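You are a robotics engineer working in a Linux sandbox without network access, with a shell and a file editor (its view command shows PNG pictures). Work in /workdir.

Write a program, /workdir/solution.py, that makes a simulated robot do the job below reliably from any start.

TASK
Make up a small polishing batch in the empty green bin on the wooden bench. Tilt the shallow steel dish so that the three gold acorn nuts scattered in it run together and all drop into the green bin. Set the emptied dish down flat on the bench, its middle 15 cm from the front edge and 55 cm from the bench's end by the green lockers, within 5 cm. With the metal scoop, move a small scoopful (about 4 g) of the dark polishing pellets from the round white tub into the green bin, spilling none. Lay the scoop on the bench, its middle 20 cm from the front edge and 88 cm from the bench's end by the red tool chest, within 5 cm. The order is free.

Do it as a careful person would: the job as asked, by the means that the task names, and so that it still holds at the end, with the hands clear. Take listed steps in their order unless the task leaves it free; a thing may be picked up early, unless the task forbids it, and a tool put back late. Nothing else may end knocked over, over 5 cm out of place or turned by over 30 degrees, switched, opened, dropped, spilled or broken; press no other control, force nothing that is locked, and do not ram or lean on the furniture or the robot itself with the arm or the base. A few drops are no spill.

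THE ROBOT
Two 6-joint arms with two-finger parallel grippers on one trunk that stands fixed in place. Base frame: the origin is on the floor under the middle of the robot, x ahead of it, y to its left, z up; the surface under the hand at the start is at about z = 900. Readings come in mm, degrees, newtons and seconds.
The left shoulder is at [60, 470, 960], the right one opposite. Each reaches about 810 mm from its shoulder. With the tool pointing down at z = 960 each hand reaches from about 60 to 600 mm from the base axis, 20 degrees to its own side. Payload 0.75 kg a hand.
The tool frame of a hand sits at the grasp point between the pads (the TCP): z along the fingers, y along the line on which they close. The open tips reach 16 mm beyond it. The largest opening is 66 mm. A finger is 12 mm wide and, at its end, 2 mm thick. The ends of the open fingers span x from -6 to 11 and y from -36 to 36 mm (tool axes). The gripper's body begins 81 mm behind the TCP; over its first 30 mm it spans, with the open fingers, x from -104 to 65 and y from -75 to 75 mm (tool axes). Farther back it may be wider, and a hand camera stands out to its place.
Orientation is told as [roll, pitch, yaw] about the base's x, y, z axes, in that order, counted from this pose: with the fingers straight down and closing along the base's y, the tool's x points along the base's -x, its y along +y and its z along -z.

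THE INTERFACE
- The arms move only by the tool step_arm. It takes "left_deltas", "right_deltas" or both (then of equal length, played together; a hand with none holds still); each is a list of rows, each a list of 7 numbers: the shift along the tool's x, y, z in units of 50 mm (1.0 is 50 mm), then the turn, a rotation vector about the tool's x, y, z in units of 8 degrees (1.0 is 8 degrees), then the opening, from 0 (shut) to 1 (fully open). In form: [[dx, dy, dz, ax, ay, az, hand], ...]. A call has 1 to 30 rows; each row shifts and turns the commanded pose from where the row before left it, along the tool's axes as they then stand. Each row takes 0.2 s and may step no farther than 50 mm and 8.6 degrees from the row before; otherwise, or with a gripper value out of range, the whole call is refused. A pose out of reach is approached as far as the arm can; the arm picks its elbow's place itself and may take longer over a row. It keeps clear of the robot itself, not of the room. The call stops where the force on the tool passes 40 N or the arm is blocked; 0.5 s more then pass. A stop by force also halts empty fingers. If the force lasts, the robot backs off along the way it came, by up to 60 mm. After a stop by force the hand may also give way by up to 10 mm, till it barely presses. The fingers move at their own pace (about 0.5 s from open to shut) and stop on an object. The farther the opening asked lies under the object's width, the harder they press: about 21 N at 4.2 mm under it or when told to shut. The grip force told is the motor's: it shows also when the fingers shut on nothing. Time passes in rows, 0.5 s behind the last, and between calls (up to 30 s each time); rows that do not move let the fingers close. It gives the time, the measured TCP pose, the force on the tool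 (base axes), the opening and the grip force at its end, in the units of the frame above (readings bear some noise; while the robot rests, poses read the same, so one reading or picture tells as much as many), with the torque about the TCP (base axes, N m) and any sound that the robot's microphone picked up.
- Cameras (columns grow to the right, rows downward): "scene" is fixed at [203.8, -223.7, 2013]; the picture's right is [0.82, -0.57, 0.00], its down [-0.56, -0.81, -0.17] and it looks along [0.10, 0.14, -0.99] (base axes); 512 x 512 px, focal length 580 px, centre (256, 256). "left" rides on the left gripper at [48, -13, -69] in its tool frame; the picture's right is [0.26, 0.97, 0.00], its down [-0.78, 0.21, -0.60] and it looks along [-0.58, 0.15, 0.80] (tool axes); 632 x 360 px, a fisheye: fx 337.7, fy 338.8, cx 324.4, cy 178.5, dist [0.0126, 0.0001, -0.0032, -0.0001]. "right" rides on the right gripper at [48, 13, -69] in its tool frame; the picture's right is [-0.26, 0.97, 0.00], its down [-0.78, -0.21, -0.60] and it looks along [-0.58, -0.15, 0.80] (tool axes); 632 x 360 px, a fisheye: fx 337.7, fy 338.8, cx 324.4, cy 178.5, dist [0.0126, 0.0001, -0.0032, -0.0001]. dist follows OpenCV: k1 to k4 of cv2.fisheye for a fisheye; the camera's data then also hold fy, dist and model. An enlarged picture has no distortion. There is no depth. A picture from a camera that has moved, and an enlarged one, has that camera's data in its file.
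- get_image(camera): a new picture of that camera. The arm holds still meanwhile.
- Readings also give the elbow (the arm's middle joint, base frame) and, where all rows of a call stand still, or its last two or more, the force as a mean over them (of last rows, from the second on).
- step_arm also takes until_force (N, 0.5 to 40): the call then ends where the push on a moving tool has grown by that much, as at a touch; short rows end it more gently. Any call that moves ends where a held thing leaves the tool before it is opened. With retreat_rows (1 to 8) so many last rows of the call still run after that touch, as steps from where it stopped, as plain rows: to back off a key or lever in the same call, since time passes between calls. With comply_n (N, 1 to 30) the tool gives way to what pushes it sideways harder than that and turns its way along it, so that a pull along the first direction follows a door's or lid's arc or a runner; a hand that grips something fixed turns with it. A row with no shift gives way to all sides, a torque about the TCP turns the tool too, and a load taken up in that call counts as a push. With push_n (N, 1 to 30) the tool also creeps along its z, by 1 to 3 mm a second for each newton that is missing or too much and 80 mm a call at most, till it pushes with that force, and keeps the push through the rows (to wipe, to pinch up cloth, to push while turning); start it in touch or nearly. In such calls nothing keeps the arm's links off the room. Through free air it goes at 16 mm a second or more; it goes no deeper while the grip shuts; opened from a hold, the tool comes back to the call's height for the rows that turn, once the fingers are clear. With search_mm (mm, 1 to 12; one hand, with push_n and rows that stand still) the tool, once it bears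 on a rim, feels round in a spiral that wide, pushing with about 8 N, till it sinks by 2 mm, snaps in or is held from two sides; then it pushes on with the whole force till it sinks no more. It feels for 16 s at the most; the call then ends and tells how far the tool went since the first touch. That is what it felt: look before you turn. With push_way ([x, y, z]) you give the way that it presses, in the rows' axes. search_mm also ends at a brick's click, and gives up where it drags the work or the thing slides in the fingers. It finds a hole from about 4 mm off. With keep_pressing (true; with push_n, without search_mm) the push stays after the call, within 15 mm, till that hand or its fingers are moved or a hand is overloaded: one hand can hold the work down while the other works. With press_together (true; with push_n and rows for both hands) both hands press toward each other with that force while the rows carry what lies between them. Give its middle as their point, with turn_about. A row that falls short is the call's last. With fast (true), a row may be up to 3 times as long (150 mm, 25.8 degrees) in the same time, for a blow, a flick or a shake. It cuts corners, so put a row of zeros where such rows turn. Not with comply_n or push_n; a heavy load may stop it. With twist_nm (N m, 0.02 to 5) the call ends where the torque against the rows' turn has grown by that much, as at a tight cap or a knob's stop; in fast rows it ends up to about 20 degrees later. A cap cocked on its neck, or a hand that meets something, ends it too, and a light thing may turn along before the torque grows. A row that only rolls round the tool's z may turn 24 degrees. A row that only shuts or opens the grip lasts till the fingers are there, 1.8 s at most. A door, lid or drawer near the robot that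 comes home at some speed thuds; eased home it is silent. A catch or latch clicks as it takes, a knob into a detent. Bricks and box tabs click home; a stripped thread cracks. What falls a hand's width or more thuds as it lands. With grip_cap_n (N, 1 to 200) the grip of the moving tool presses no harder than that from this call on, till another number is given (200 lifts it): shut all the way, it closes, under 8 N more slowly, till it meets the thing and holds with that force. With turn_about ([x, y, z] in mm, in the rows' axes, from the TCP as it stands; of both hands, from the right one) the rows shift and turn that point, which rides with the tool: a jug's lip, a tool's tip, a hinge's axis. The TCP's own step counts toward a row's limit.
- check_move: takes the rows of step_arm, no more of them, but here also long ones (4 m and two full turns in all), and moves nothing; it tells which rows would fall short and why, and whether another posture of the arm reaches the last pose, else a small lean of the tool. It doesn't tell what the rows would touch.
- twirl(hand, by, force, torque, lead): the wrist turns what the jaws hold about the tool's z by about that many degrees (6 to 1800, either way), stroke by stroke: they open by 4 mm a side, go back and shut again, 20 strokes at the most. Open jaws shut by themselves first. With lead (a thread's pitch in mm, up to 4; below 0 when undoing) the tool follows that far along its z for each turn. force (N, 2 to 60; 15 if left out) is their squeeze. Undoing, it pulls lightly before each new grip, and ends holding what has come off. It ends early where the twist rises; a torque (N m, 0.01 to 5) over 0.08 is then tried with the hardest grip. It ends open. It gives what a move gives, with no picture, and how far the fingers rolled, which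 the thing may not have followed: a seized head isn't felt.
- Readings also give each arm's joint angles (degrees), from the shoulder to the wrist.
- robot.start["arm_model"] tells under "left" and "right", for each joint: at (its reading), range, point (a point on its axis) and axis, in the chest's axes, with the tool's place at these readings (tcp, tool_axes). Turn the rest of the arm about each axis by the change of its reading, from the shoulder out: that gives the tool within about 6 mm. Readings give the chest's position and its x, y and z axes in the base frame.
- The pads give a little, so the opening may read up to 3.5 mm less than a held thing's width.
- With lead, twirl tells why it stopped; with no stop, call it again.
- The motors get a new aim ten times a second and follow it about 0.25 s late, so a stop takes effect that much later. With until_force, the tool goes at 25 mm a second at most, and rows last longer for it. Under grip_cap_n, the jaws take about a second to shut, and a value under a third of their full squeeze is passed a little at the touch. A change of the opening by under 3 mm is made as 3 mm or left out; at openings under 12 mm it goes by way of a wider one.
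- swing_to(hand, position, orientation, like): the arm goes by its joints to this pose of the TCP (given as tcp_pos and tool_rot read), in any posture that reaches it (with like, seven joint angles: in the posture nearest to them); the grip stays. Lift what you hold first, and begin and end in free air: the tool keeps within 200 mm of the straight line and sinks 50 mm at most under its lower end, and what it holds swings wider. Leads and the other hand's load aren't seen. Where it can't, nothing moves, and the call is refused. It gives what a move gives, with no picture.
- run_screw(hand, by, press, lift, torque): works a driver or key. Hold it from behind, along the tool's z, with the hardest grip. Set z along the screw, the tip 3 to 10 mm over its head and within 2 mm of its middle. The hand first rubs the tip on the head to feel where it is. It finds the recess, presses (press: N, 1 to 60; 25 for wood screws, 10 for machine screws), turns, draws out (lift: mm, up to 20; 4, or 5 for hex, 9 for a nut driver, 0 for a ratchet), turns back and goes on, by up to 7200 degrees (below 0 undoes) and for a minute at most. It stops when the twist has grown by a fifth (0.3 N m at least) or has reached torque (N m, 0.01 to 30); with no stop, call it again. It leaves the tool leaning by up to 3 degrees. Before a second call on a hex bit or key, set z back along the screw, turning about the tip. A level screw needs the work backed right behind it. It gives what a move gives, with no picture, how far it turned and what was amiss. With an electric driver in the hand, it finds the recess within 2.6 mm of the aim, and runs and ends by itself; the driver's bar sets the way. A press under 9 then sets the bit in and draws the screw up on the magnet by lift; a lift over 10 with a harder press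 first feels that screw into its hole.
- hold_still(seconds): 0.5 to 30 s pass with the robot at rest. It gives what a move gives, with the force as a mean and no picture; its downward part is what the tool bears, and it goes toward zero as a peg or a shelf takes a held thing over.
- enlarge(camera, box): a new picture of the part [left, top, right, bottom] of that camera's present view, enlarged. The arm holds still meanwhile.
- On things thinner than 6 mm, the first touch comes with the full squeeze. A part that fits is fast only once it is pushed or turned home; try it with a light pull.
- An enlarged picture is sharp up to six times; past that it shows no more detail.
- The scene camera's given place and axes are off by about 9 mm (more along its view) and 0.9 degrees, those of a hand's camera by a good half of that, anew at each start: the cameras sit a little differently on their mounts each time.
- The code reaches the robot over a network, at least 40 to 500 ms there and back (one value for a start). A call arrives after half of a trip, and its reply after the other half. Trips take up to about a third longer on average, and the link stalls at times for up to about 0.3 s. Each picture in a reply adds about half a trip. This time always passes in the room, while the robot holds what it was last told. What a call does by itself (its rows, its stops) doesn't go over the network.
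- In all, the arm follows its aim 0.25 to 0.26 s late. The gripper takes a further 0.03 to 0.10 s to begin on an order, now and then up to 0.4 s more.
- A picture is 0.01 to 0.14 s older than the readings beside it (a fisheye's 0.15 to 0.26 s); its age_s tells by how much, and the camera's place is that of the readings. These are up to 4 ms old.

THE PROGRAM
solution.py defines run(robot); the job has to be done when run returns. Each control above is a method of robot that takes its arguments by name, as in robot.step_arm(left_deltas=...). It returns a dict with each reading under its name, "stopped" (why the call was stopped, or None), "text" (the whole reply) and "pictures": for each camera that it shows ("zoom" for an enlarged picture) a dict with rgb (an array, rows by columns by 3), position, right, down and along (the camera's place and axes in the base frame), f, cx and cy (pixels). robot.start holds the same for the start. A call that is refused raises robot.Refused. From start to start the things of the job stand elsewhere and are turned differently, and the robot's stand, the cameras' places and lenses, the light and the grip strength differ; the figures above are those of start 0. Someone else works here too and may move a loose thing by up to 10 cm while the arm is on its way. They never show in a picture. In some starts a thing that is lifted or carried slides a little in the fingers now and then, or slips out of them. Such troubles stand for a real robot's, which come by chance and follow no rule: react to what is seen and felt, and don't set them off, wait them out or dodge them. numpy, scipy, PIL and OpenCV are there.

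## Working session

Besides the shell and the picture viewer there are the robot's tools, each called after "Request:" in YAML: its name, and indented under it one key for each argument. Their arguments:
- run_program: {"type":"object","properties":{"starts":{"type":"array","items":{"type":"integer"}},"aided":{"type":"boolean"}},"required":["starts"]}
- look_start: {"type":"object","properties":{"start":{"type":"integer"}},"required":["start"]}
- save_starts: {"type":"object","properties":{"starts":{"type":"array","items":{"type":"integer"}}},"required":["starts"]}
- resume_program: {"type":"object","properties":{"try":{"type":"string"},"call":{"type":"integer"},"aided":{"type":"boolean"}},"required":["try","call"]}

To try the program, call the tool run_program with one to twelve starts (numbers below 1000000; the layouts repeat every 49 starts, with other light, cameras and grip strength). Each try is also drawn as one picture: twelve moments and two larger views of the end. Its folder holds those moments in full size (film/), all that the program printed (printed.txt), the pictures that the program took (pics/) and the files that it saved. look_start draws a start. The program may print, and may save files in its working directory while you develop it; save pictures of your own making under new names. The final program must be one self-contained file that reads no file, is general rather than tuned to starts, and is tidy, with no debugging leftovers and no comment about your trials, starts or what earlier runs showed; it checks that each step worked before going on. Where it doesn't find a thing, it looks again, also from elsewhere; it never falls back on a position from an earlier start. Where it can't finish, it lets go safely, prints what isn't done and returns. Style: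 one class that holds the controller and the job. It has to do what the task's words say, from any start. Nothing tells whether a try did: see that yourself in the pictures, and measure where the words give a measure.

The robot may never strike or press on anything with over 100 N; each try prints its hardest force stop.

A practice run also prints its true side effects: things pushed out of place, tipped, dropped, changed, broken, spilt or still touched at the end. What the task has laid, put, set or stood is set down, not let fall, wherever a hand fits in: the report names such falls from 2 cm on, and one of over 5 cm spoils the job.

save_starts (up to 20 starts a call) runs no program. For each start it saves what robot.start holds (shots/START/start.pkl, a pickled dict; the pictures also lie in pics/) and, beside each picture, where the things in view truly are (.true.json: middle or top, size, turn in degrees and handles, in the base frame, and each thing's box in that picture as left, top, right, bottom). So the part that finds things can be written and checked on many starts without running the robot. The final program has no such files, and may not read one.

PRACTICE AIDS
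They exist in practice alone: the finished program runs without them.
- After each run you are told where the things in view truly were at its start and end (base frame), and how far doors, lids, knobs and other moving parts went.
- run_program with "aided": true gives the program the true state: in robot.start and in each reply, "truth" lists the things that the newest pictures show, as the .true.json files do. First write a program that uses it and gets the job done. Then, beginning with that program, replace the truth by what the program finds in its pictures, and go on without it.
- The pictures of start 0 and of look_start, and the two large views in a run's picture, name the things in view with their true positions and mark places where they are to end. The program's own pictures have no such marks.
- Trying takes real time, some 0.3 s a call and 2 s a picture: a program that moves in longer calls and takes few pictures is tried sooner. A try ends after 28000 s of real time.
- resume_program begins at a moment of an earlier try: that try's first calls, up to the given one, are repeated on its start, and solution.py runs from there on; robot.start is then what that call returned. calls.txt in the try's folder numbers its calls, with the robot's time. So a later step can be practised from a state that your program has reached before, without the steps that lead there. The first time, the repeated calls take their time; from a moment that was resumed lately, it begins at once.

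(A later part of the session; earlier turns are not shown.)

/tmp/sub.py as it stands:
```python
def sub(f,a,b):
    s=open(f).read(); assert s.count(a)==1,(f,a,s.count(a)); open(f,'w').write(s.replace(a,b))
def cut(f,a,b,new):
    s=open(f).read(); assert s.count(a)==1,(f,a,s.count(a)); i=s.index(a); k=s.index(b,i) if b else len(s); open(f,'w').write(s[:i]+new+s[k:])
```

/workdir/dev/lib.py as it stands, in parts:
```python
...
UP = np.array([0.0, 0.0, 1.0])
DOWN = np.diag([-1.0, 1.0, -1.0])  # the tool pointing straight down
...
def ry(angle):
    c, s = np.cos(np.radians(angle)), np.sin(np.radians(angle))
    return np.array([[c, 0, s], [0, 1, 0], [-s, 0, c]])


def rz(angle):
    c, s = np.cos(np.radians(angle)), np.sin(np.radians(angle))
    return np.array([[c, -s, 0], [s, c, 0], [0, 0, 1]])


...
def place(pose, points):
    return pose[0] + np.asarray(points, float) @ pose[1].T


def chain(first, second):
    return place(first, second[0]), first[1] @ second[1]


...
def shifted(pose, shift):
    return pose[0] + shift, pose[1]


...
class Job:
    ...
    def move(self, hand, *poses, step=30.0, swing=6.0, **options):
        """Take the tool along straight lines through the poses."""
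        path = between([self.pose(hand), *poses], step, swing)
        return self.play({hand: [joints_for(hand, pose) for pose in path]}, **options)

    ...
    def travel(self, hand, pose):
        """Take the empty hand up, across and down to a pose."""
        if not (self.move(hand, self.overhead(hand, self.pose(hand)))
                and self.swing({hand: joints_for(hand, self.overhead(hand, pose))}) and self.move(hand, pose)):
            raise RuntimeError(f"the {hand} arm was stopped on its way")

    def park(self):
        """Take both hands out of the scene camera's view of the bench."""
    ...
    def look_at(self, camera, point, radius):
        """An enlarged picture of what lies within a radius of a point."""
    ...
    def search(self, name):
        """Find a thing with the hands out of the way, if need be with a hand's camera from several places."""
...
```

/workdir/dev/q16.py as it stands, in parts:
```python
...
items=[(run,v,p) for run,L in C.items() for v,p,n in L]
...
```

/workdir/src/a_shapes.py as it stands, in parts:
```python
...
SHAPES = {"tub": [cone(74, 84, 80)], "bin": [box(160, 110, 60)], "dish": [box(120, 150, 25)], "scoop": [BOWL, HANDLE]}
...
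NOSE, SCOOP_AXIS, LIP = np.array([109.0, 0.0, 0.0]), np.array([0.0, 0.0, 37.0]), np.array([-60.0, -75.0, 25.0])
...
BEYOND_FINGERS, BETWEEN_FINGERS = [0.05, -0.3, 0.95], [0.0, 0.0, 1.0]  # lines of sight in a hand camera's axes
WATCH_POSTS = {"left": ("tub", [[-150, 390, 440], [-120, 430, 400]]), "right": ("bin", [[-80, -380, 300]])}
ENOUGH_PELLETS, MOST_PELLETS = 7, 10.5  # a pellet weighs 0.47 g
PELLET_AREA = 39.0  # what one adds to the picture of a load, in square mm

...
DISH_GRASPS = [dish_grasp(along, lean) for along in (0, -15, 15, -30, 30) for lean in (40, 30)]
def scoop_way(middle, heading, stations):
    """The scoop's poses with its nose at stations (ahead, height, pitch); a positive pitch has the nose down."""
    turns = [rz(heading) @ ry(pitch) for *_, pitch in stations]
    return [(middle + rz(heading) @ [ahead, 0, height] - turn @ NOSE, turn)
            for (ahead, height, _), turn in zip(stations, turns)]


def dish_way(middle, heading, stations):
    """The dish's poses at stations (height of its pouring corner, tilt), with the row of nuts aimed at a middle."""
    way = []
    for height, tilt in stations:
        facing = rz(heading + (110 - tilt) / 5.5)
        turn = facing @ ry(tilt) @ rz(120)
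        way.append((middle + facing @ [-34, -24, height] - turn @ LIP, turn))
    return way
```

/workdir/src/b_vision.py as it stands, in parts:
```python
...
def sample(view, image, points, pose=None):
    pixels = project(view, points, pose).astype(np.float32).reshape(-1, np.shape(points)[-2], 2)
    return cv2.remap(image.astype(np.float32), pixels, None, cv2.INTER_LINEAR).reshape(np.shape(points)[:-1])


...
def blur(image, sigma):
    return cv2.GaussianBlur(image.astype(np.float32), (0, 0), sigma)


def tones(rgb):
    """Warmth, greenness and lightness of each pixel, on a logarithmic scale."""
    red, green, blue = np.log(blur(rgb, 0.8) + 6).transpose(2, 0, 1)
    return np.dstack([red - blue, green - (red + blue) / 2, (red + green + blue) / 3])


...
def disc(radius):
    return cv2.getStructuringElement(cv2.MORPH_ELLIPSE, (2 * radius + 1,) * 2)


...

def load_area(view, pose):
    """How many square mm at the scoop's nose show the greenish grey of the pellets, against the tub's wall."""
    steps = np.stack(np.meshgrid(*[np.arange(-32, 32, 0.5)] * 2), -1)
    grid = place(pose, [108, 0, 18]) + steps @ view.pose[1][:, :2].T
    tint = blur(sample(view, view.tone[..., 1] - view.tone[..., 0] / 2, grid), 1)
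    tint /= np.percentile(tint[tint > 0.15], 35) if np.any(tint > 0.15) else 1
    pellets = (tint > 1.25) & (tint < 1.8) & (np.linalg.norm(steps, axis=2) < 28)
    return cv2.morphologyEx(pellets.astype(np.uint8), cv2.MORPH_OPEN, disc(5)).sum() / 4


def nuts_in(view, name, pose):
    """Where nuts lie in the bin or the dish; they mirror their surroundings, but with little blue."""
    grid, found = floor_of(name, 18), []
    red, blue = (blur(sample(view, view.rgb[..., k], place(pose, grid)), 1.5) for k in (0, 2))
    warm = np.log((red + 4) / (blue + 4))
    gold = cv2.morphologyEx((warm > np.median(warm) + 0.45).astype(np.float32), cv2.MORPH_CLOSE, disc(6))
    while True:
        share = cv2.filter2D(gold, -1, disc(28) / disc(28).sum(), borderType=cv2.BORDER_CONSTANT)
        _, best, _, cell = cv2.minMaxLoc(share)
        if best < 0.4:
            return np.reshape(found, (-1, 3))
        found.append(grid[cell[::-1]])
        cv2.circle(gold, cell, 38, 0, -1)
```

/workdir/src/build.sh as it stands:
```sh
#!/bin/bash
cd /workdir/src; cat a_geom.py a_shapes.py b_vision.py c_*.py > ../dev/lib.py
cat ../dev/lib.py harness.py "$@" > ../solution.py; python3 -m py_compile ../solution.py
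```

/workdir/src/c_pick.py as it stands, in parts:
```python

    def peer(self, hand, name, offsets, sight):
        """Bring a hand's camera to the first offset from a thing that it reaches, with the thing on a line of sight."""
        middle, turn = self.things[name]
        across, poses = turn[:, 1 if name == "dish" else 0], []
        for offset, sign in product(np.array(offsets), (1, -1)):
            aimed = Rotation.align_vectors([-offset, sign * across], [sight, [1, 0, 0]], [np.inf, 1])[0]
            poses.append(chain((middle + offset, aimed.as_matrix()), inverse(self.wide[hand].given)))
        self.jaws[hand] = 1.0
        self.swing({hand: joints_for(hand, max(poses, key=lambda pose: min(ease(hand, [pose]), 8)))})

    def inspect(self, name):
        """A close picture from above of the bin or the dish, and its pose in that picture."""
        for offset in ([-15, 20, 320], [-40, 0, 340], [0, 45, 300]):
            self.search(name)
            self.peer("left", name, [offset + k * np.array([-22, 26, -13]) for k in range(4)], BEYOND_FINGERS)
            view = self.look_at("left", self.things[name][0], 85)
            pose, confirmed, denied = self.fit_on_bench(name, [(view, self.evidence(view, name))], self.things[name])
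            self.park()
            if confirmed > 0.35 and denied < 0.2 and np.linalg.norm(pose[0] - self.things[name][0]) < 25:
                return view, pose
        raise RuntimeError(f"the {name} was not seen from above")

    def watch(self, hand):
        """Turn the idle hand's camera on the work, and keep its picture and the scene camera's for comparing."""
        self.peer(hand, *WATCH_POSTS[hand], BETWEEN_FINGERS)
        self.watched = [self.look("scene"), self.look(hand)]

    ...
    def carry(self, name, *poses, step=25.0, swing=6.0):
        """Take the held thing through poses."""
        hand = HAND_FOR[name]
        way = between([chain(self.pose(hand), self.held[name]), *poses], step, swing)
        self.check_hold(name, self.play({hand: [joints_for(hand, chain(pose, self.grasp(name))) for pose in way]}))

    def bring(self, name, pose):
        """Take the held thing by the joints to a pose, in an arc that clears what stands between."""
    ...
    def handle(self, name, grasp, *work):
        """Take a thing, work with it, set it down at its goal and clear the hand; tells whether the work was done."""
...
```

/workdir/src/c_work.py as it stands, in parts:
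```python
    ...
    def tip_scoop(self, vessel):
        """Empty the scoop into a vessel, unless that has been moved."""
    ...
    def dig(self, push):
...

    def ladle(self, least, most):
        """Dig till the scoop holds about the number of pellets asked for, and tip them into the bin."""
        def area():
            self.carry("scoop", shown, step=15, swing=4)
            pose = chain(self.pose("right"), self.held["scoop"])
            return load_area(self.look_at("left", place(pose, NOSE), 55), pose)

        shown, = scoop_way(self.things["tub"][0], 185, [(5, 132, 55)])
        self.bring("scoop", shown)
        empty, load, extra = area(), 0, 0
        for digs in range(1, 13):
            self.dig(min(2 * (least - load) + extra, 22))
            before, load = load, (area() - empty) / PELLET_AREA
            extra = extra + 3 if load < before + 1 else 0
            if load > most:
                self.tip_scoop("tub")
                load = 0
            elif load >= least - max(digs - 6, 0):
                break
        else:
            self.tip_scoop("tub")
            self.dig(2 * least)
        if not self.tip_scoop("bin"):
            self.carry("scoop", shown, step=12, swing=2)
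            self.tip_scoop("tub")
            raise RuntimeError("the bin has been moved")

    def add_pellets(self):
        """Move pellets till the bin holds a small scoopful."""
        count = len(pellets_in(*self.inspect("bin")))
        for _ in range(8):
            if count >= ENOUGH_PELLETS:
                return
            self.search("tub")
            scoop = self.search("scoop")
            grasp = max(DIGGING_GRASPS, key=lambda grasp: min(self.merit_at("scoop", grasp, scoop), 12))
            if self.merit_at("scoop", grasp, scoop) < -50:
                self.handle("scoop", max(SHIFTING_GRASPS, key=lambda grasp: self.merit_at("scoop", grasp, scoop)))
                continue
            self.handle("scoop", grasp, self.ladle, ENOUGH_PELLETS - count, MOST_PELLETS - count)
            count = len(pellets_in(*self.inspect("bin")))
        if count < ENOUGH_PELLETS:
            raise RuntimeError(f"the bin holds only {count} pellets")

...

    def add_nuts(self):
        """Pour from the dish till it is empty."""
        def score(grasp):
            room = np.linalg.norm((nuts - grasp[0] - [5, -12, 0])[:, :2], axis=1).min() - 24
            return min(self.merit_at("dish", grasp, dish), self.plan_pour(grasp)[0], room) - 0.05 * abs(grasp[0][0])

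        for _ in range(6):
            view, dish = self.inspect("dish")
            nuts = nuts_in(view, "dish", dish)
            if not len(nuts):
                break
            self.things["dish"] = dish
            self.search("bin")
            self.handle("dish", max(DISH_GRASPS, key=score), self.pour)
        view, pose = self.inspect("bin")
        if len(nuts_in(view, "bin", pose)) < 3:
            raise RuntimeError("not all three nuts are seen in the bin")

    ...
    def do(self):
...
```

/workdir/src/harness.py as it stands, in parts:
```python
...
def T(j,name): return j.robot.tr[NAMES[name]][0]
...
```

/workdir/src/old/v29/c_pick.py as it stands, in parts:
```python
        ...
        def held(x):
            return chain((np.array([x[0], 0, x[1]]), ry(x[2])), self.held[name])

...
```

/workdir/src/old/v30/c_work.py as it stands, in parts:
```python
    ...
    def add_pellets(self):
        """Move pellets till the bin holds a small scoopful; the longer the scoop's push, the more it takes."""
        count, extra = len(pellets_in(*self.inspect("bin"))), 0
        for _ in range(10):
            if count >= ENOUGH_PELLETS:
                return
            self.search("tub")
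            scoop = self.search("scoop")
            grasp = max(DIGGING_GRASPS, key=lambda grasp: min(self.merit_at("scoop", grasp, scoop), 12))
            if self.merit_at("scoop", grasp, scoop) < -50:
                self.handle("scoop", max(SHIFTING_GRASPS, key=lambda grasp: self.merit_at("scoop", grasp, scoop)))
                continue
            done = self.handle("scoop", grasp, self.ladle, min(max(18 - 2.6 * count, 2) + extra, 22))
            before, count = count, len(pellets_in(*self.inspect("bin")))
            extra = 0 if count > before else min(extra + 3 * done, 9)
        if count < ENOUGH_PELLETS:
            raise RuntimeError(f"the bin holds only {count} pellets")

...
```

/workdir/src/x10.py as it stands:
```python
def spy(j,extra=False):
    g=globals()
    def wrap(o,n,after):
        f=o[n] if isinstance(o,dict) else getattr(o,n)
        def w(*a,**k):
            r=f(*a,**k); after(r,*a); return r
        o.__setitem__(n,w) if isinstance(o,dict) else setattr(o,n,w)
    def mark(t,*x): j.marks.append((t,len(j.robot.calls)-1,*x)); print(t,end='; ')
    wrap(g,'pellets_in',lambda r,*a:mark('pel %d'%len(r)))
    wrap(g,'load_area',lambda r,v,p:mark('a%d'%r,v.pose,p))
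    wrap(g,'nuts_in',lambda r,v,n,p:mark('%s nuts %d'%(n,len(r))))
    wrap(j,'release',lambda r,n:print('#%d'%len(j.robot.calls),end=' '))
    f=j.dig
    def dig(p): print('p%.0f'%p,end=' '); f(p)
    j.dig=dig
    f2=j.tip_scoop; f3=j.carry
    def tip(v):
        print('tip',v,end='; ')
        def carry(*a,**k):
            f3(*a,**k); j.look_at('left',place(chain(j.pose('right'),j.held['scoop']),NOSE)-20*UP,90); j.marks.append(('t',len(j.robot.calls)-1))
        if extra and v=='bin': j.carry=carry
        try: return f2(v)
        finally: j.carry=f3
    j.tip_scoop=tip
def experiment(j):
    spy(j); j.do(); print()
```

```bash
cd /workdir/src; cat > /tmp/e3.py <<'E'
import sys; sys.path.insert(0,'/tmp')
from sub import *
cut('b_vision.py','def load_area(view, pose):','def nuts_in','''def load_area(view, pose):
    """How many square mm at the scoop's nose show the pellets' grey, which is cooler and greener than the tub."""
    steps = np.stack(np.meshgrid(*[np.arange(-40, 40, 0.5)] * 2), -1)
    grid = place(pose, [104, 0, 14]) + steps @ view.pose[1][:, :2].T
    warm, green, light = (blur(sample(view, view.tone[..., k], grid), 1.3) for k in range(3))
    below = (steps[..., 1] > 15) & (warm < -0.25)
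    if below.sum() < 1000:
        raise RuntimeError("the tub is not seen behind the scoop")
    wall = below & (warm > np.percentile(warm[below], 40)) & (light > np.percentile(light[below], 30))
    cooler, greener = warm / np.median(warm[wall]) - 1, green - np.median(green[wall])
    pellets = np.hypot((cooler - 0.42) / 0.28, (greener - 0.07) / 0.058) < 1
    pellets &= (sample(view, view.rgb.max(2), grid) < 240) & (np.linalg.norm(steps, axis=2) < 36)
    return cv2.morphologyEx(pellets.astype(np.uint8), cv2.MORPH_OPEN, disc(4)).sum() / 4


''')
sub('a_shapes.py','PELLET_AREA = 39.0','PELLET_AREA = 35.0')
sub('a_shapes.py','[[-150, 390, 440], [-120, 430, 400]]','[[-260, 305, 420], [-210, 340, 430]]')
sub('c_pick.py','''    def peer(self, hand, name, offsets, sight):''','''    def peer(self, hand, name, offsets, sight, rolls):''')
sub('c_pick.py','''        for offset, sign in product(np.array(offsets), (1, -1)):
            aimed = Rotation.align_vectors([-offset, sign * across], [sight, [1, 0, 0]], [np.inf, 1])[0]
''','''        for offset, roll in product(np.array(offsets), rolls):
            aimed = Rotation.align_vectors([-offset, rz(roll) @ across], [sight, [1, 0, 0]], [np.inf, 1])[0]
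''')
sub('c_pick.py','''            self.peer("left", name, [offset + k * np.array([-22, 26, -13]) for k in range(4)], BEYOND_FINGERS)
''','''            nearer = [offset + k * np.array([-22, 26, -13]) for k in range(4)]
            self.peer("left", name, nearer, BEYOND_FINGERS, (0, 180))
''')
sub('c_pick.py','self.peer(hand, *WATCH_POSTS[hand], BETWEEN_FINGERS)','self.peer(hand, *WATCH_POSTS[hand], BETWEEN_FINGERS, (0, 180, 30, 210, -30, 150))')
cut('c_work.py','    def ladle(self, least, most):','    def add_pellets','''    def ladle(self, least, most):
        """Dig till the scoop holds the number of pellets asked for, and tip them into the bin.

        Digging works the scoop loose in the fingers, so one grip serves for a few digs only.
        """
        shown, = scoop_way(self.things["tub"][0], 185, [(5, 128, 55)])
        self.bring("scoop", shown)
        load, extra = 0, 0
        for digs_left in range(4, -1, -1):
            self.dig(min(2 * (least - load) + extra, 20))
            self.carry("scoop", shown, step=15, swing=4)
            pose = chain(self.pose("right"), self.held["scoop"])
            before, load = load, load_area(self.look_at("left", place(pose, NOSE), 55), pose) / PELLET_AREA
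            extra = extra + 3 if load < before + 1 else 0
            if least <= load <= most:
                break
            if load > most or load < 0.5 and digs_left:
                self.tip_scoop("tub")
                load = 0
                if not digs_left:
                    return
        if not self.tip_scoop("bin"):
            self.carry("scoop", shown, step=12, swing=2)
            self.tip_scoop("tub")
            raise RuntimeError("the bin has been moved")

''')
sub('c_work.py','        for _ in range(8):\n            if count','        for _ in range(10):\n            if count')
sub('c_work.py','''    def add_nuts(self):''','''    def restore_bin(self, home):
        """If the falling nuts have pushed the bin far, hook the fingers behind its wall and draw it back."""
        middle, turn = self.search("bin")
        distance = np.linalg.norm(home - middle)
        if distance > 35:
            way = (home - middle) / distance
            to_wall = 1 / np.max(np.abs(way @ turn) / SHAPES["bin"][0].max(0))
            hook = middle + (to_wall - 28) * way + 59 * UP, ry(-35) @ DOWN
            self.jaws["left"] = 0.0
            self.travel("left", shifted(hook, 40 * UP))
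            self.move("left", hook, shifted(hook, (distance + 15) * way), step=8)
            self.move("left", shifted(self.pose("left"), 50 * UP - 8 * way), step=15)
            self.park()

    def add_nuts(self):''')
sub('c_work.py','''            self.search("bin")
            self.handle("dish", max(DISH_GRASPS, key=score), self.pour)
''','''            home, _ = self.search("bin")
            if self.handle("dish", max(DISH_GRASPS, key=score), self.pour):
                self.restore_bin(home)
''')
sub('a_shapes.py','[-34, -24, height]','[-37, -24, height]')
E
python3 /tmp/e3.py; cat > x15.py <<'E'
def experiment(j):
    spy(j); rb=j.restore_bin
    def force(home):
        b=np.array(T(j,'bin')['centre']); k=len(j.robot.calls)%3; home=b*[1,1,0]+[[40,35,900],[10,50,900],[50,15,900]][k]; rb(home); print('restore',home[:2],b[:2],T(j,'bin')['centre'],T(j,'bin')['yaw'],end='; ')
    j.restore_bin=force
    j.do(); print()
E
./build.sh x10.py x15.py; cd ../dev; python3 - <<'E'
from replay import *
C=pickle.load(open('load.pkl','rb'))
for run,L in C.items():
    o=[]
    for e in L:
        if e[0]=='n': o.append('n%d'%e[1]); continue
        v=e[1]; v.tone=tones(v.rgb)-v.wood; o.append('%.1f'%(load_area(v,e[2])/35)); del v.tone
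    print(run,*o)
E
```

```text
033_start1 n0 0.0 2.1 4.5 7.7 n8
033_start10 n0 0.0 8.4 n9
033_start12 n0 0.0 5.8 9.1 n8
033_start18 n0 1.4 0.8 6.7 n5 0.0 1.8 0.0 2.1 4.5 3.0 n7
033_start2 n0 0.0 3.8 3.7 7.8 n8
033_start28 n0 n0 0.0 3.4 3.5 4.4 n5 n5 0.0 0.9 4.2 7.5 12.8 8.7 n5
033_start3 n0 0.0 3.1 3.3 4.6 6.3 7.8 n7
033_start48 n0 0.0 2.4 1.4 5.3 6.5 8.1 n9
033_start5 n0 0.0 10.8 9.8 n9
033_start6 n0 0.5 1.0 6.7 6.2 5.9 6.9 8.1 n8
033_start7 n0 0.0 0.8 2.6 0.9 2.8 4.7 5.7 n9
033_start8 n0 0.0 14.7 16.5 15.5 18.0 18.3 21.6 n21
032_start0 n0 5.4 6.9 9.3 9.6 n6 1.9 5.5 n9
032_start11 n1 n1 0.0 5.2 9.7 n11
032_start18 n0 4.7 2.9 3.8 7.2 5.2 5.3 4.8 n7
032_start2 n1 0.0 6.1 6.2 6.6 7.8 n9
032_start21 n0 0.0 3.1 4.7 9.8 n10
032_start28
032_start34 n0 0.0 8.2 9.0 9.2 9.9 10.1 11.9 11.6 12.1 n11
032_start6 n0 0.0 5.2 5.8 5.6 5.7 7.1 9.1 n8
035_start1 n0 0.0 2.1 4.3 5.8 4.7 6.6 5.1 7.9 n14
035_start11 n0 0.0 8.0 n7
035_start13 n0 0.0 2.3 6.9 8.0 n11
035_start28 n0 0.0 1.6 3.7 3.8 5.4 5.8 6.7 5.7 6.3 8.7 n18
035_start7 n0 n0 0.0 1.6 2.4 5.8 6.1 5.7 4.1 8.2 n13
035_start8 n0 0.0 7.1 6.8 9.6 n10
```

Request:
run_program:
  starts: [8,28,7,1,14,15,27,45]
  aided: true

```text
start 8: the program ran to its end; ended at 309 s after 152 calls; force stops 0; side effects: none; picture: runs/036_start8/film.png
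truly, at the start (base frame, mm): parts dish middle [420.0, 200.0, 912.0], turned 0.0 degrees; finished bin middle [392.0, 42.0, 930.0], turned 102.0 degrees; tarnished acorn nut middle [390.0, 220.0, 919.0], turned 0.0 degrees; tarnished acorn nut middle [420.0, 175.0, 919.0], turned 0.0 degrees; tarnished acorn nut middle [450.0, 220.0, 919.0], turned 0.0 degrees; main bench top top [680.0, -200.0, 900.0], turned -90.0 degrees; flour scoop middle [417.0, -442.0, 921.0], turned 121.0 degrees; tub of tumbling media middle [431.0, -141.0, 940.0], turned 92.0 degrees; idle screw middle [599.0, -350.0, 970.0], turned to 0.0 degrees (shut 0.0, open 180.0); carburettor top middle [650.0, -350.0, 1025.0], turned -90.0 degrees; new spark plug middle [640.0, 460.0, 944.0], turned 0.0 degrees; used spark plug middle [640.0, 420.0, 944.0], turned 0.0 degrees; horn fuse middle [650.0, -514.0, 937.0], turned -90.0 degrees; sooty spark plug middle [640.0, 380.0, 944.0], turned 0.0 degrees; bearing drawer middle [440.0, -444.0, 767.0], slid to 0.0 (shut 0.0, open 304.0); choke knob middle [678.0, -388.0, 998.0], slid to -0.0 (shut 0.0, open 15.0)
truly, at the end (base frame, mm): parts dish middle [427.0, 298.0, 912.0], turned 1.0 degrees; finished bin middle [428.0, 62.0, 930.0], turned 101.0 degrees; tarnished acorn nut middle [405.0, 52.0, 921.0], turned -175.0 degrees; tarnished acorn nut middle [377.0, 72.0, 919.0], turned -108.0 degrees; tarnished acorn nut middle [480.0, 58.0, 919.0], turned -122.0 degrees; main bench top top [680.0, -200.0, 900.0], turned -90.0 degrees; flour scoop middle [476.0, -377.0, 921.0], turned 150.0 degrees; tub of tumbling media middle [431.0, -141.0, 940.0], turned 92.0 degrees
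truly, parts that move: idle screw turns from 0 (shut) to 180 (open) degrees: 0 at the start, 0 to 0 on the way, 0 at the end; bearing drawer slides from 0 (shut) to 304 (open) mm: 0 at the start, 0 to 0 on the way, 0 at the end; choke knob slides from 0 (shut) to 15 (open) mm: -0 at the start, -0 to -0 on the way, -0 at the end; relay drawer slides from 0 (shut) to 304 (open) mm: 0 at the start, 0 to 0 on the way, 0 at the end; fuse drawer slides from 0 (shut) to 304 (open) mm: 0 at the start, 0 to 0 on the way, 0 at the end; voltage dial turns from 0 (shut) to 180 (open) degrees: 0 at the start, 0 to 0 on the way, 0 at the end; supply switch turns from 0 (shut) to 50 (open) degrees: -0 at the start, -0 to -0 on the way, -0 at the end; spark test button slides from 0 (shut) to 5 (open) mm: -0 at the start, -0 to -0 on the way, -0 at the end
pel 0; p14 a263; tip bin; #90 pel 7; dish nuts 3; #132 restore [419.  68.] [379.  33.] [428.0, 62.0, 930.0] 101.0; dish nuts 0; bin nuts 3;

start 28: the program ran to its end; ended at 397 s after 189 calls; force stops 0; side effects: none; picture: runs/036_start28/film.png
truly, at the start (base frame, mm): parts dish middle [370.0, 250.0, 912.0], turned 0.0 degrees; finished bin middle [299.0, 91.0, 930.0], turned -96.0 degrees; tarnished acorn nut middle [340.0, 270.0, 919.0], turned 0.0 degrees; tarnished acorn nut middle [370.0, 225.0, 919.0], turned 0.0 degrees; tarnished acorn nut middle [400.0, 270.0, 919.0], turned 0.0 degrees; main bench top top [630.0, -150.0, 900.0], turned -90.0 degrees; flour scoop middle [318.0, -357.0, 921.0], turned 54.0 degrees; tub of tumbling media middle [376.0, -79.0, 940.0], turned -177.0 degrees; idle screw middle [549.0, -300.0, 970.0], turned to 0.0 degrees (shut 0.0, open 180.0); used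 spark plug middle [590.0, 470.0, 944.0], turned 0.0 degrees; sooty spark plug middle [590.0, 430.0, 944.0], turned 0.0 degrees; new spark plug middle [590.0, 510.0, 944.0], turned 0.0 degrees; horn fuse middle [600.0, -464.0, 937.0], turned -90.0 degrees; carburettor top middle [600.0, -300.0, 1025.0], turned -90.0 degrees; lamp fuse middle [600.0, -510.0, 937.0], turned -90.0 degrees; fan fuse middle [600.0, -556.0, 937.0], turned -90.0 degrees
truly, at the end (base frame, mm): parts dish middle [385.0, 346.0, 912.0], turned 9.0 degrees; finished bin middle [334.0, 101.0, 930.0], turned -97.0 degrees; tarnished acorn nut middle [279.0, 145.0, 919.0], turned 116.0 degrees; tarnished acorn nut middle [336.0, 138.0, 919.0], turned -68.0 degrees; tarnished acorn nut middle [307.0, 131.0, 917.0], turned 87.0 degrees; main bench top top [630.0, -150.0, 900.0], turned -90.0 degrees; flour scoop middle [362.0, 72.0, 956.0], turned -7.0 degrees; tub of tumbling media middle [376.0, -79.0, 940.0], turned -177.0 degrees
truly, parts that move: idle screw turns from 0 (shut) to 180 (open) degrees: 0 at the start, 0 to 0 on the way, 0 at the end; choke knob slides from 0 (shut) to 15 (open) mm: -0 at the start, -0 to -0 on the way, -0 at the end; bearing drawer slides from 0 (shut) to 304 (open) mm: 0 at the start, 0 to 0 on the way, 0 at the end; remote button slides from 0 (shut) to 5 (open) mm: -0 at the start, -0 to -0 on the way, -0 at the end; fuse drawer slides from 0 (shut) to 304 (open) mm: 0 at the start, 0 to 0 on the way, 0 at the end; voltage dial turns from 0 (shut) to 180 (open) degrees: 0 at the start, 0 to 0 on the way, 0 at the end; supply switch turns from 0 (shut) to 50 (open) degrees: -0 at the start, -0 to -0 on the way, -0 at the end; relay drawer slides from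 0 (shut) to 304 (open) mm: 0 at the start, 0 to 0 on the way, 0 at the end
pel 0; p14 a312; tip bin; STOP 79 row 21 (right hand): the held thing left the tool; the comm
Interrupted: the scoop is not in the hand
#83 pel 9; dish nuts 3; #125 restore [330. 104.] [280.  89.] [334.0, 101.0, 930.0] -97.0; dish nuts 0; bin nuts 3; Interrupted: the scoop was not found
Not done: laying the scoop in its place

start 7: the program ran to its end; ended at 521 s after 224 calls; force stops 0; side effects: done bin was pushed out of place; picture: runs/036_start7/film.png
truly, at the start (base frame, mm): parts dish middle [420.0, 200.0, 912.0], turned 0.0 degrees; finished bin middle [420.0, 30.0, 930.0], turned 90.0 degrees; tarnished acorn nut middle [390.0, 220.0, 919.0], turned 0.0 degrees; tarnished acorn nut middle [420.0, 175.0, 919.0], turned 0.0 degrees; tarnished acorn nut middle [450.0, 220.0, 919.0], turned 0.0 degrees; main bench top top [680.0, -200.0, 900.0], turned -90.0 degrees; flour scoop middle [374.0, -342.0, 921.0], turned -141.0 degrees; tub of tumbling media middle [349.0, -127.0, 940.0], turned -88.0 degrees; idle screw middle [599.0, -350.0, 970.0], turned to 0.0 degrees (shut 0.0, open 180.0); carburettor top middle [650.0, -350.0, 1025.0], turned -90.0 degrees; new spark plug middle [640.0, 460.0, 944.0], turned 0.0 degrees; used spark plug middle [640.0, 420.0, 944.0], turned 0.0 degrees; sooty spark plug middle [640.0, 380.0, 944.0], turned 0.0 degrees; horn fuse middle [650.0, -514.0, 937.0], turned -90.0 degrees; bearing drawer middle [440.0, -444.0, 767.0], slid to 0.0 (shut 0.0, open 304.0); choke knob middle [678.0, -388.0, 998.0], slid to -0.0 (shut 0.0, open 15.0)
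truly, at the end (base frame, mm): parts dish middle [435.0, 295.0, 912.0], turned 9.0 degrees; finished bin middle [416.0, 89.0, 930.0], turned 81.0 degrees; tarnished acorn nut middle [362.0, 98.0, 919.0], turned -73.0 degrees; tarnished acorn nut middle [419.0, 92.0, 919.0], turned -29.0 degrees; tarnished acorn nut middle [473.0, 116.0, 919.0], turned -24.0 degrees; main bench top top [680.0, -200.0, 900.0], turned -90.0 degrees; flour scoop middle [489.0, -366.0, 921.0], turned 28.0 degrees; tub of tumbling media middle [352.0, -122.0, 940.0], turned -89.0 degrees
truly, parts that move: idle screw turns from 0 (shut) to 180 (open) degrees: 0 at the start, 0 to 0 on the way, 0 at the end; bearing drawer slides from 0 (shut) to 304 (open) mm: 0 at the start, 0 to 0 on the way, 0 at the end; choke knob slides from 0 (shut) to 15 (open) mm: -0 at the start, -0 to -0 on the way, -0 at the end; relay drawer slides from 0 (shut) to 304 (open) mm: 0 at the start, 0 to 0 on the way, 0 at the end; fuse drawer slides from 0 (shut) to 304 (open) mm: 0 at the start, 0 to 0 on the way, 0 at the end; supply switch turns from 0 (shut) to 50 (open) degrees: -0 at the start, -0 to -0 on the way, -0 at the end; voltage dial turns from 0 (shut) to 180 (open) degrees: 0 at the start, 0 to 0 on the way, 0 at the end
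pel 0; STOP 64 row 4 (right hand): the held thing left the tool; the comma
Interrupted: the scoop is not in the hand
#68 pel 0; p14 a112; p8 a108; p11 a112; p14 a226; p1 a228; tip bin; #154 pel 7; dish nuts 3; #196 restore [427.  84.] [417.  34.] [416.0, 89.0, 930.0] 81.0; dish nuts 0; bin nuts 3;

start 1: the program ran to its end; ended at 389 s after 196 calls; force stops 0; side effects: none; picture: runs/036_start1/film.png
truly, at the start (base frame, mm): parts dish middle [470.0, 150.0, 912.0], turned 0.0 degrees; finished bin middle [452.0, 5.0, 930.0], turned -89.0 degrees; tarnished acorn nut middle [440.0, 170.0, 919.0], turned 0.0 degrees; tarnished acorn nut middle [470.0, 125.0, 919.0], turned 0.0 degrees; tarnished acorn nut middle [500.0, 170.0, 919.0], turned 0.0 degrees; main bench top top [730.0, -250.0, 900.0], turned -90.0 degrees; flour scoop middle [481.0, -399.0, 921.0], turned -105.0 degrees; tub of tumbling media middle [483.0, -163.0, 940.0], turned -170.0 degrees; idle screw middle [649.0, -400.0, 970.0], turned to 0.0 degrees (shut 0.0, open 180.0); carburettor top middle [700.0, -400.0, 1025.0], turned -90.0 degrees; relay drawer middle [490.0, 483.0, 767.0], slid to 0.0 (shut 0.0, open 304.0); bearing drawer middle [490.0, -494.0, 767.0], slid to 0.0 (shut 0.0, open 304.0); hex bolt middle [630.0, 650.0, 924.0], turned 17.0 degrees
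truly, at the end (base frame, mm): parts dish middle [474.0, 247.0, 912.0], turned 0.0 degrees; finished bin middle [493.0, 2.0, 930.0], turned -92.0 degrees; tarnished acorn nut middle [441.0, -12.0, 919.0], turned 39.0 degrees; tarnished acorn nut middle [449.0, 28.0, 917.0], turned -125.0 degrees; tarnished acorn nut middle [517.0, -2.0, 919.0], turned 26.0 degrees; main bench top top [730.0, -250.0, 900.0], turned -90.0 degrees; flour scoop middle [537.0, -427.0, 921.0], turned -150.0 degrees; tub of tumbling media middle [485.0, -164.0, 940.0], turned -171.0 degrees
truly, parts that move: idle screw turns from 0 (shut) to 180 (open) degrees: 0 at the start, 0 to 0 on the way, 0 at the end; relay drawer slides from 0 (shut) to 304 (open) mm: 0 at the start, 0 to 0 on the way, 0 at the end; bearing drawer slides from 0 (shut) to 304 (open) mm: 0 at the start, 0 to 0 on the way, 0 at the end; choke knob slides from 0 (shut) to 15 (open) mm: -0 at the start, -0 to -0 on the way, -0 at the end; voltage dial turns from 0 (shut) to 180 (open) degrees: 0 at the start, 0 to 0 on the way, 0 at the end; fuse drawer slides from 0 (shut) to 304 (open) mm: 0 at the start, 0 to 0 on the way, 0 at the end; supply switch turns from 0 (shut) to 50 (open) degrees: -0 at the start, -0 to -0 on the way, -0 at the end
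pel 0; p14 a102; p8 a210; p2 a294; tip bin; #107 pel 9; dish nuts 3; STOP 135 row 5 (left hand): the held thing left the tool; the comman
Interrupted: the dish is not in the hand
#138 dish nuts 3; #176 restore [501.  12.] [451.  -3.] [493.0, 2.0, 930.0] -92.0; dish nuts 0; bin nuts 3;

start 14: the program ran to its end; ended at 409 s after 195 calls; force stops 0; side effects: done bin was pushed out of place; picture: runs/036_start14/film.png
truly, at the start (base frame, mm): parts dish middle [470.0, 150.0, 912.0], turned 0.0 degrees; finished bin middle [454.0, -27.0, 930.0], turned 84.0 degrees; tarnished acorn nut middle [440.0, 170.0, 919.0], turned 0.0 degrees; tarnished acorn nut middle [470.0, 125.0, 919.0], turned 0.0 degrees; tarnished acorn nut middle [500.0, 170.0, 919.0], turned 0.0 degrees; main bench top top [730.0, -250.0, 900.0], turned -90.0 degrees; flour scoop middle [544.0, -456.0, 921.0], turned -55.0 degrees; tub of tumbling media middle [428.0, -210.0, 940.0], turned -2.0 degrees; relay drawer middle [490.0, 483.0, 767.0], slid to 0.0 (shut 0.0, open 304.0); hex bolt middle [630.0, 650.0, 924.0], turned 17.0 degrees
truly, at the end (base frame, mm): parts dish middle [479.0, 249.0, 912.0], turned 1.0 degrees; finished bin middle [486.0, 12.0, 930.0], turned 87.0 degrees; tarnished acorn nut middle [547.0, -24.0, 917.0], turned 71.0 degrees; tarnished acorn nut middle [518.0, -8.0, 917.0], turned 85.0 degrees; tarnished acorn nut middle [428.0, 1.0, 917.0], turned -166.0 degrees; main bench top top [730.0, -250.0, 900.0], turned -90.0 degrees; flour scoop middle [528.0, -404.0, 921.0], turned -149.0 degrees; tub of tumbling media middle [428.0, -210.0, 940.0], turned -2.0 degrees
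truly, parts that move: relay drawer slides from 0 (shut) to 304 (open) mm: 0 at the start, 0 to 0 on the way, 0 at the end; idle screw turns from 0 (shut) to 180 (open) degrees: 0 at the start, 0 to 0 on the way, 0 at the end; bearing drawer slides from 0 (shut) to 304 (open) mm: 0 at the start, 0 to 0 on the way, 0 at the end; choke knob slides from 0 (shut) to 15 (open) mm: -0 at the start, -0 to -0 on the way, -0 at the end; fuse drawer slides from 0 (shut) to 304 (open) mm: 0 at the start, 0 to 0 on the way, 0 at the end; voltage dial turns from 0 (shut) to 180 (open) degrees: 0 at the start, 0 to 0 on the way, 0 at the end
pel 0; Interrupted: the scoop has been moved
#63 pel 0; p14 a131; p7 a149; p8 a322; tip bin; #129 pel 10; dish nuts 3; #171 restore [496.   2.] [456. -33.] [486.0, 12.0, 930.0] 87.0; dish nuts 0; bin nuts 3;

start 15: the program ran to its end; ended at 510 s after 266 calls; force stops 0; side effects: none; picture: runs/036_start15/film.png
truly, at the start (base frame, mm): parts dish middle [470.0, 200.0, 912.0], turned 0.0 degrees; finished bin middle [454.0, 50.0, 930.0], turned 92.0 degrees; tarnished acorn nut middle [440.0, 220.0, 919.0], turned 0.0 degrees; tarnished acorn nut middle [470.0, 175.0, 919.0], turned 0.0 degrees; tarnished acorn nut middle [500.0, 220.0, 919.0], turned 0.0 degrees; main bench top top [730.0, -200.0, 900.0], turned -90.0 degrees; flour scoop middle [411.0, -445.0, 921.0], turned -79.0 degrees; tub of tumbling media middle [484.0, -127.0, 940.0], turned 93.0 degrees; idle screw middle [649.0, -350.0, 970.0], turned to 0.0 degrees (shut 0.0, open 180.0); bearing drawer middle [490.0, -444.0, 767.0], slid to 0.0 (shut 0.0, open 304.0); relay drawer middle [490.0, 533.0, 767.0], slid to 0.0 (shut 0.0, open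 304.0); carburettor top middle [700.0, -350.0, 1025.0], turned -90.0 degrees; new spark plug middle [690.0, 460.0, 944.0], turned 0.0 degrees; used spark plug middle [690.0, 420.0, 944.0], turned 0.0 degrees
truly, at the end (base frame, mm): parts dish middle [480.0, 295.0, 912.0], turned 0.0 degrees; finished bin middle [468.0, 75.0, 930.0], turned 99.0 degrees; tarnished acorn nut middle [411.0, 28.0, 917.0], turned -70.0 degrees; tarnished acorn nut middle [439.0, 86.0, 917.0], turned 130.0 degrees; tarnished acorn nut middle [454.0, 43.0, 919.0], turned 127.0 degrees; main bench top top [730.0, -200.0, 900.0], turned -90.0 degrees; flour scoop middle [529.0, -360.0, 921.0], turned -150.0 degrees; tub of tumbling media middle [484.0, -127.0, 940.0], turned 93.0 degrees
truly, parts that move: idle screw turns from 0 (shut) to 180 (open) degrees: 0 at the start, 0 to 0 on the way, 0 at the end; bearing drawer slides from 0 (shut) to 304 (open) mm: 0 at the start, 0 to 0 on the way, 0 at the end; relay drawer slides from 0 (shut) to 304 (open) mm: 0 at the start, 0 to 0 on the way, 0 at the end; choke knob slides from 0 (shut) to 15 (open) mm: -0 at the start, -0 to -0 on the way, -0 at the end; fuse drawer slides from 0 (shut) to 304 (open) mm: 0 at the start, 0 to 0 on the way, 0 at the end; voltage dial turns from 0 (shut) to 180 (open) degrees: 0 at the start, 0 to 0 on the way, 0 at the end; supply switch turns from 0 (shut) to 50 (open) degrees: -0 at the start, -0 to -0 on the way, -0 at the end
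pel 0; p14 a71; p10 a101; p11 a100; p14 a158; p5 a187; tip bin; #125 pel 6; p2 a0; tip tub; p5 a0; tip tub; p8 a72; tip bin; #204 pel 8; dish nuts 3; #246 restore [486.  81.] [446.  46.] [468.0, 75.0, 930.0] 99.0; dish nuts 0; bin nuts 3;

start 27: the program ran to its end; ended at 337 s after 177 calls; force stops 0; side effects: none; picture: runs/036_start27/film.png
truly, at the start (base frame, mm): parts dish middle [370.0, 250.0, 912.0], turned 0.0 degrees; finished bin middle [399.0, 91.0, 930.0], turned 94.0 degrees; tarnished acorn nut middle [340.0, 270.0, 919.0], turned 0.0 degrees; tarnished acorn nut middle [370.0, 225.0, 919.0], turned 0.0 degrees; tarnished acorn nut middle [400.0, 270.0, 919.0], turned 0.0 degrees; main bench top top [630.0, -150.0, 900.0], turned -90.0 degrees; flour scoop middle [419.0, -347.0, 921.0], turned -62.0 degrees; tub of tumbling media middle [307.0, -92.0, 940.0], turned -6.0 degrees; idle screw middle [549.0, -300.0, 970.0], turned to 0.0 degrees (shut 0.0, open 180.0); used spark plug middle [590.0, 470.0, 944.0], turned 0.0 degrees; new spark plug middle [590.0, 510.0, 944.0], turned 0.0 degrees; sooty spark plug middle [590.0, 430.0, 944.0], turned 0.0 degrees; horn fuse middle [600.0, -464.0, 937.0], turned -90.0 degrees; carburettor top middle [600.0, -300.0, 1025.0], turned -90.0 degrees; lamp fuse middle [600.0, -510.0, 937.0], turned -90.0 degrees; fan fuse middle [600.0, -556.0, 937.0], turned -90.0 degrees
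truly, at the end (base frame, mm): parts dish middle [385.0, 345.0, 912.0], turned 0.0 degrees; finished bin middle [400.0, 141.0, 930.0], turned 92.0 degrees; tarnished acorn nut middle [355.0, 101.0, 917.0], turned -120.0 degrees; tarnished acorn nut middle [366.0, 168.0, 917.0], turned 178.0 degrees; tarnished acorn nut middle [381.0, 124.0, 917.0], turned -134.0 degrees; main bench top top [630.0, -150.0, 900.0], turned -90.0 degrees; flour scoop middle [432.0, -319.0, 921.0], turned 30.0 degrees; tub of tumbling media middle [307.0, -92.0, 940.0], turned -6.0 degrees
truly, parts that move: idle screw turns from 0 (shut) to 180 (open) degrees: 0 at the start, 0 to 0 on the way, 0 at the end; choke knob slides from 0 (shut) to 15 (open) mm: -0 at the start, -0 to -0 on the way, -0 at the end; bearing drawer slides from 0 (shut) to 304 (open) mm: 0 at the start, 0 to 0 on the way, 0 at the end; remote button slides from 0 (shut) to 5 (open) mm: -0 at the start, -0 to -0 on the way, -0 at the end; fuse drawer slides from 0 (shut) to 304 (open) mm: 0 at the start, 0 to 0 on the way, 0 at the end; supply switch turns from 0 (shut) to 50 (open) degrees: -0 at the start, -0 to -0 on the way, -0 at the end; voltage dial turns from 0 (shut) to 180 (open) degrees: 0 at the start, 0 to 0 on the way, 0 at the end; relay drawer slides from 0 (shut) to 304 (open) mm: 0 at the start, 0 to 0 on the way, 0 at the end
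pel 0; Interrupted: the scoop has been moved
#65 pel 0; p14 a314; tip bin; #115 pel 8; dish nuts 3; #157 restore [402. 140.] [392.  90.] [400.0, 141.0, 930.0] 92.0; dish nuts 0; bin nuts 3;

start 45: the program ran to its end; ended at 578 s after 246 calls; force stops 0; side effects: none; picture: runs/036_start45/film.png
truly, at the start (base frame, mm): parts dish middle [370.0, 150.0, 912.0], turned 0.0 degrees; finished bin middle [392.0, -39.0, 930.0], turned 85.0 degrees; tarnished acorn nut middle [340.0, 170.0, 919.0], turned 0.0 degrees; tarnished acorn nut middle [370.0, 125.0, 919.0], turned 0.0 degrees; tarnished acorn nut middle [400.0, 170.0, 919.0], turned 0.0 degrees; main bench top top [630.0, -250.0, 900.0], turned -90.0 degrees; flour scoop middle [330.0, -471.0, 921.0], turned 58.0 degrees; tub of tumbling media middle [337.0, -200.0, 940.0], turned -180.0 degrees; new spark plug middle [590.0, 410.0, 944.0], turned 0.0 degrees; idle screw middle [549.0, -400.0, 970.0], turned to 0.0 degrees (shut 0.0, open 180.0); carburettor top middle [600.0, -400.0, 1025.0], turned -90.0 degrees; used spark plug middle [590.0, 370.0, 944.0], turned 0.0 degrees; hex bolt middle [530.0, 650.0, 924.0], turned 17.0 degrees; sooty spark plug middle [590.0, 330.0, 944.0], turned 0.0 degrees; spark plug rack middle [590.0, 350.0, 912.0], turned -90.0 degrees; relay drawer middle [390.0, 483.0, 767.0], slid to 0.0 (shut 0.0, open 304.0)
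truly, at the end (base frame, mm): parts dish middle [383.0, 247.0, 912.0], turned 1.0 degrees; finished bin middle [410.0, -12.0, 930.0], turned 77.0 degrees; tarnished acorn nut middle [409.0, -31.0, 922.0], turned 101.0 degrees; tarnished acorn nut middle [363.0, 4.0, 919.0], turned -51.0 degrees; tarnished acorn nut middle [431.0, -56.0, 919.0], turned -140.0 degrees; flour scoop middle [419.0, -423.0, 921.0], turned 150.0 degrees; tub of tumbling media middle [337.0, -200.0, 940.0], turned -180.0 degrees
truly, parts that move: idle screw turns from 0 (shut) to 180 (open) degrees: 0 at the start, 0 to 0 on the way, 0 at the end; relay drawer slides from 0 (shut) to 304 (open) mm: 0 at the start, 0 to 0 on the way, 0 at the end; choke knob slides from 0 (shut) to 15 (open) mm: -0 at the start, -0 to -0 on the way, -0 at the end; bearing drawer slides from 0 (shut) to 304 (open) mm: 0 at the start, 0 to 0 on the way, 0 at the end; remote button slides from 0 (shut) to 5 (open) mm: -0 at the start, -0 to -0 on the way, -0 at the end; fuse drawer slides from 0 (shut) to 304 (open) mm: 0 at the start, 0 to 0 on the way, 0 at the end; voltage dial turns from 0 (shut) to 180 (open) degrees: 0 at the start, 0 to 0 on the way, 0 at the end
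pel 0; Interrupted: the scoop has been moved
#107 pel 0; p14 a68; p10 a302; tip bin; #183 pel 8; dish nuts 3; #225 restore [422. -24.] [382. -59.] [410.0, -12.0, 930.0] 77.0; dish nuts 0; bin nuts 3;
```

```bash
cd /workdir; ls; ls src dev | head -150; wc -l src/*.py
```

```text
__pycache__
dev
pics
runs
shots
solution.py
src
start0
dev:
acc_r.pkl
acc_s.pkl
base.py
cal.pkl
cams.pkl
cnt.pkl
cnt2.pkl
cnt2.py
cnt_data.py
dig.py
dv.py
e1.py
e2.py
e3.py
e4.py
e5.py
e6.py
e7.py
e8.py
e9.py
f1.py
f2.py
far.pkl
fit_data.py
fronts.pkl
hands.png
hov.pkl
j1.py
k1.py
k10.py
k11.py
k2.py
k3.py
k4.py
k5.py
k6.py
k7.py
k8.py
k9.py
lag.py
lay.py
lib.py
load.pkl
m.png
m2.png
m3.png
mk.py
mont.py
mot.py
off.py
p1.py
p2.py
p3.py
p4.py
p5.py
p6.py
p7.py
p8.py
p9.py
pnp.py
q1.py
q10.py
q11.py
q12.py
q13.py
q14.py
q15.py
q16.py
q17.py
q18.py
q19.py
q2.py
q20.py
q21.py
q22.py
q23.py
q24.py
q25.py
q26.py
q27.py
q3.py
q4.py
q5.py
q6.py
q7.py
q8.py
q9.py
r1.py
r10.py
r11.py
r12.py
r13.py
r14.py
r15.py
r16.py
r17.py
r18.py
r19.py
r2.py
r20.py
r21.py
r22.py
r23.py
r24.py
r25.py
r26.py
r27.py
r28.py
r29.py
r3.py
r30.py
r31.py
r32.py
r4.py
r5.py
r6.py
r7.py
r8.py
r9.py
replay.py
rp.py
s1.py
s2.py
s3.py
s4.py
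shape.pkl
sheet0.png
sheet1.png
sheet2.png
sheet3.png
sheet4.png
st.py
tab.py
tab2.py
tab3.py
trail_026_start9.pkl
trail_029_start16.pkl
trail_029_start24.pkl
trail_029_start33.pkl
trail_029_start6.pkl
trail_029_start7.pkl
vis.py
viz.py

src:
a_geom.py
a_shapes.py
b_vision.py
build.sh
  126 src/a_geom.py
   75 src/a_shapes.py
  276 src/b_vision.py
  296 src/c_core.py
  199 src/c_pick.py
  160 src/c_work.py
   24 src/harness.py
    1 src/state.py
   26 src/x10.py
   17 src/x11.py
    2 src/x12.py
    9 src/x13.py
   10 src/x14.py
    6 src/x15.py
 1227 total
```

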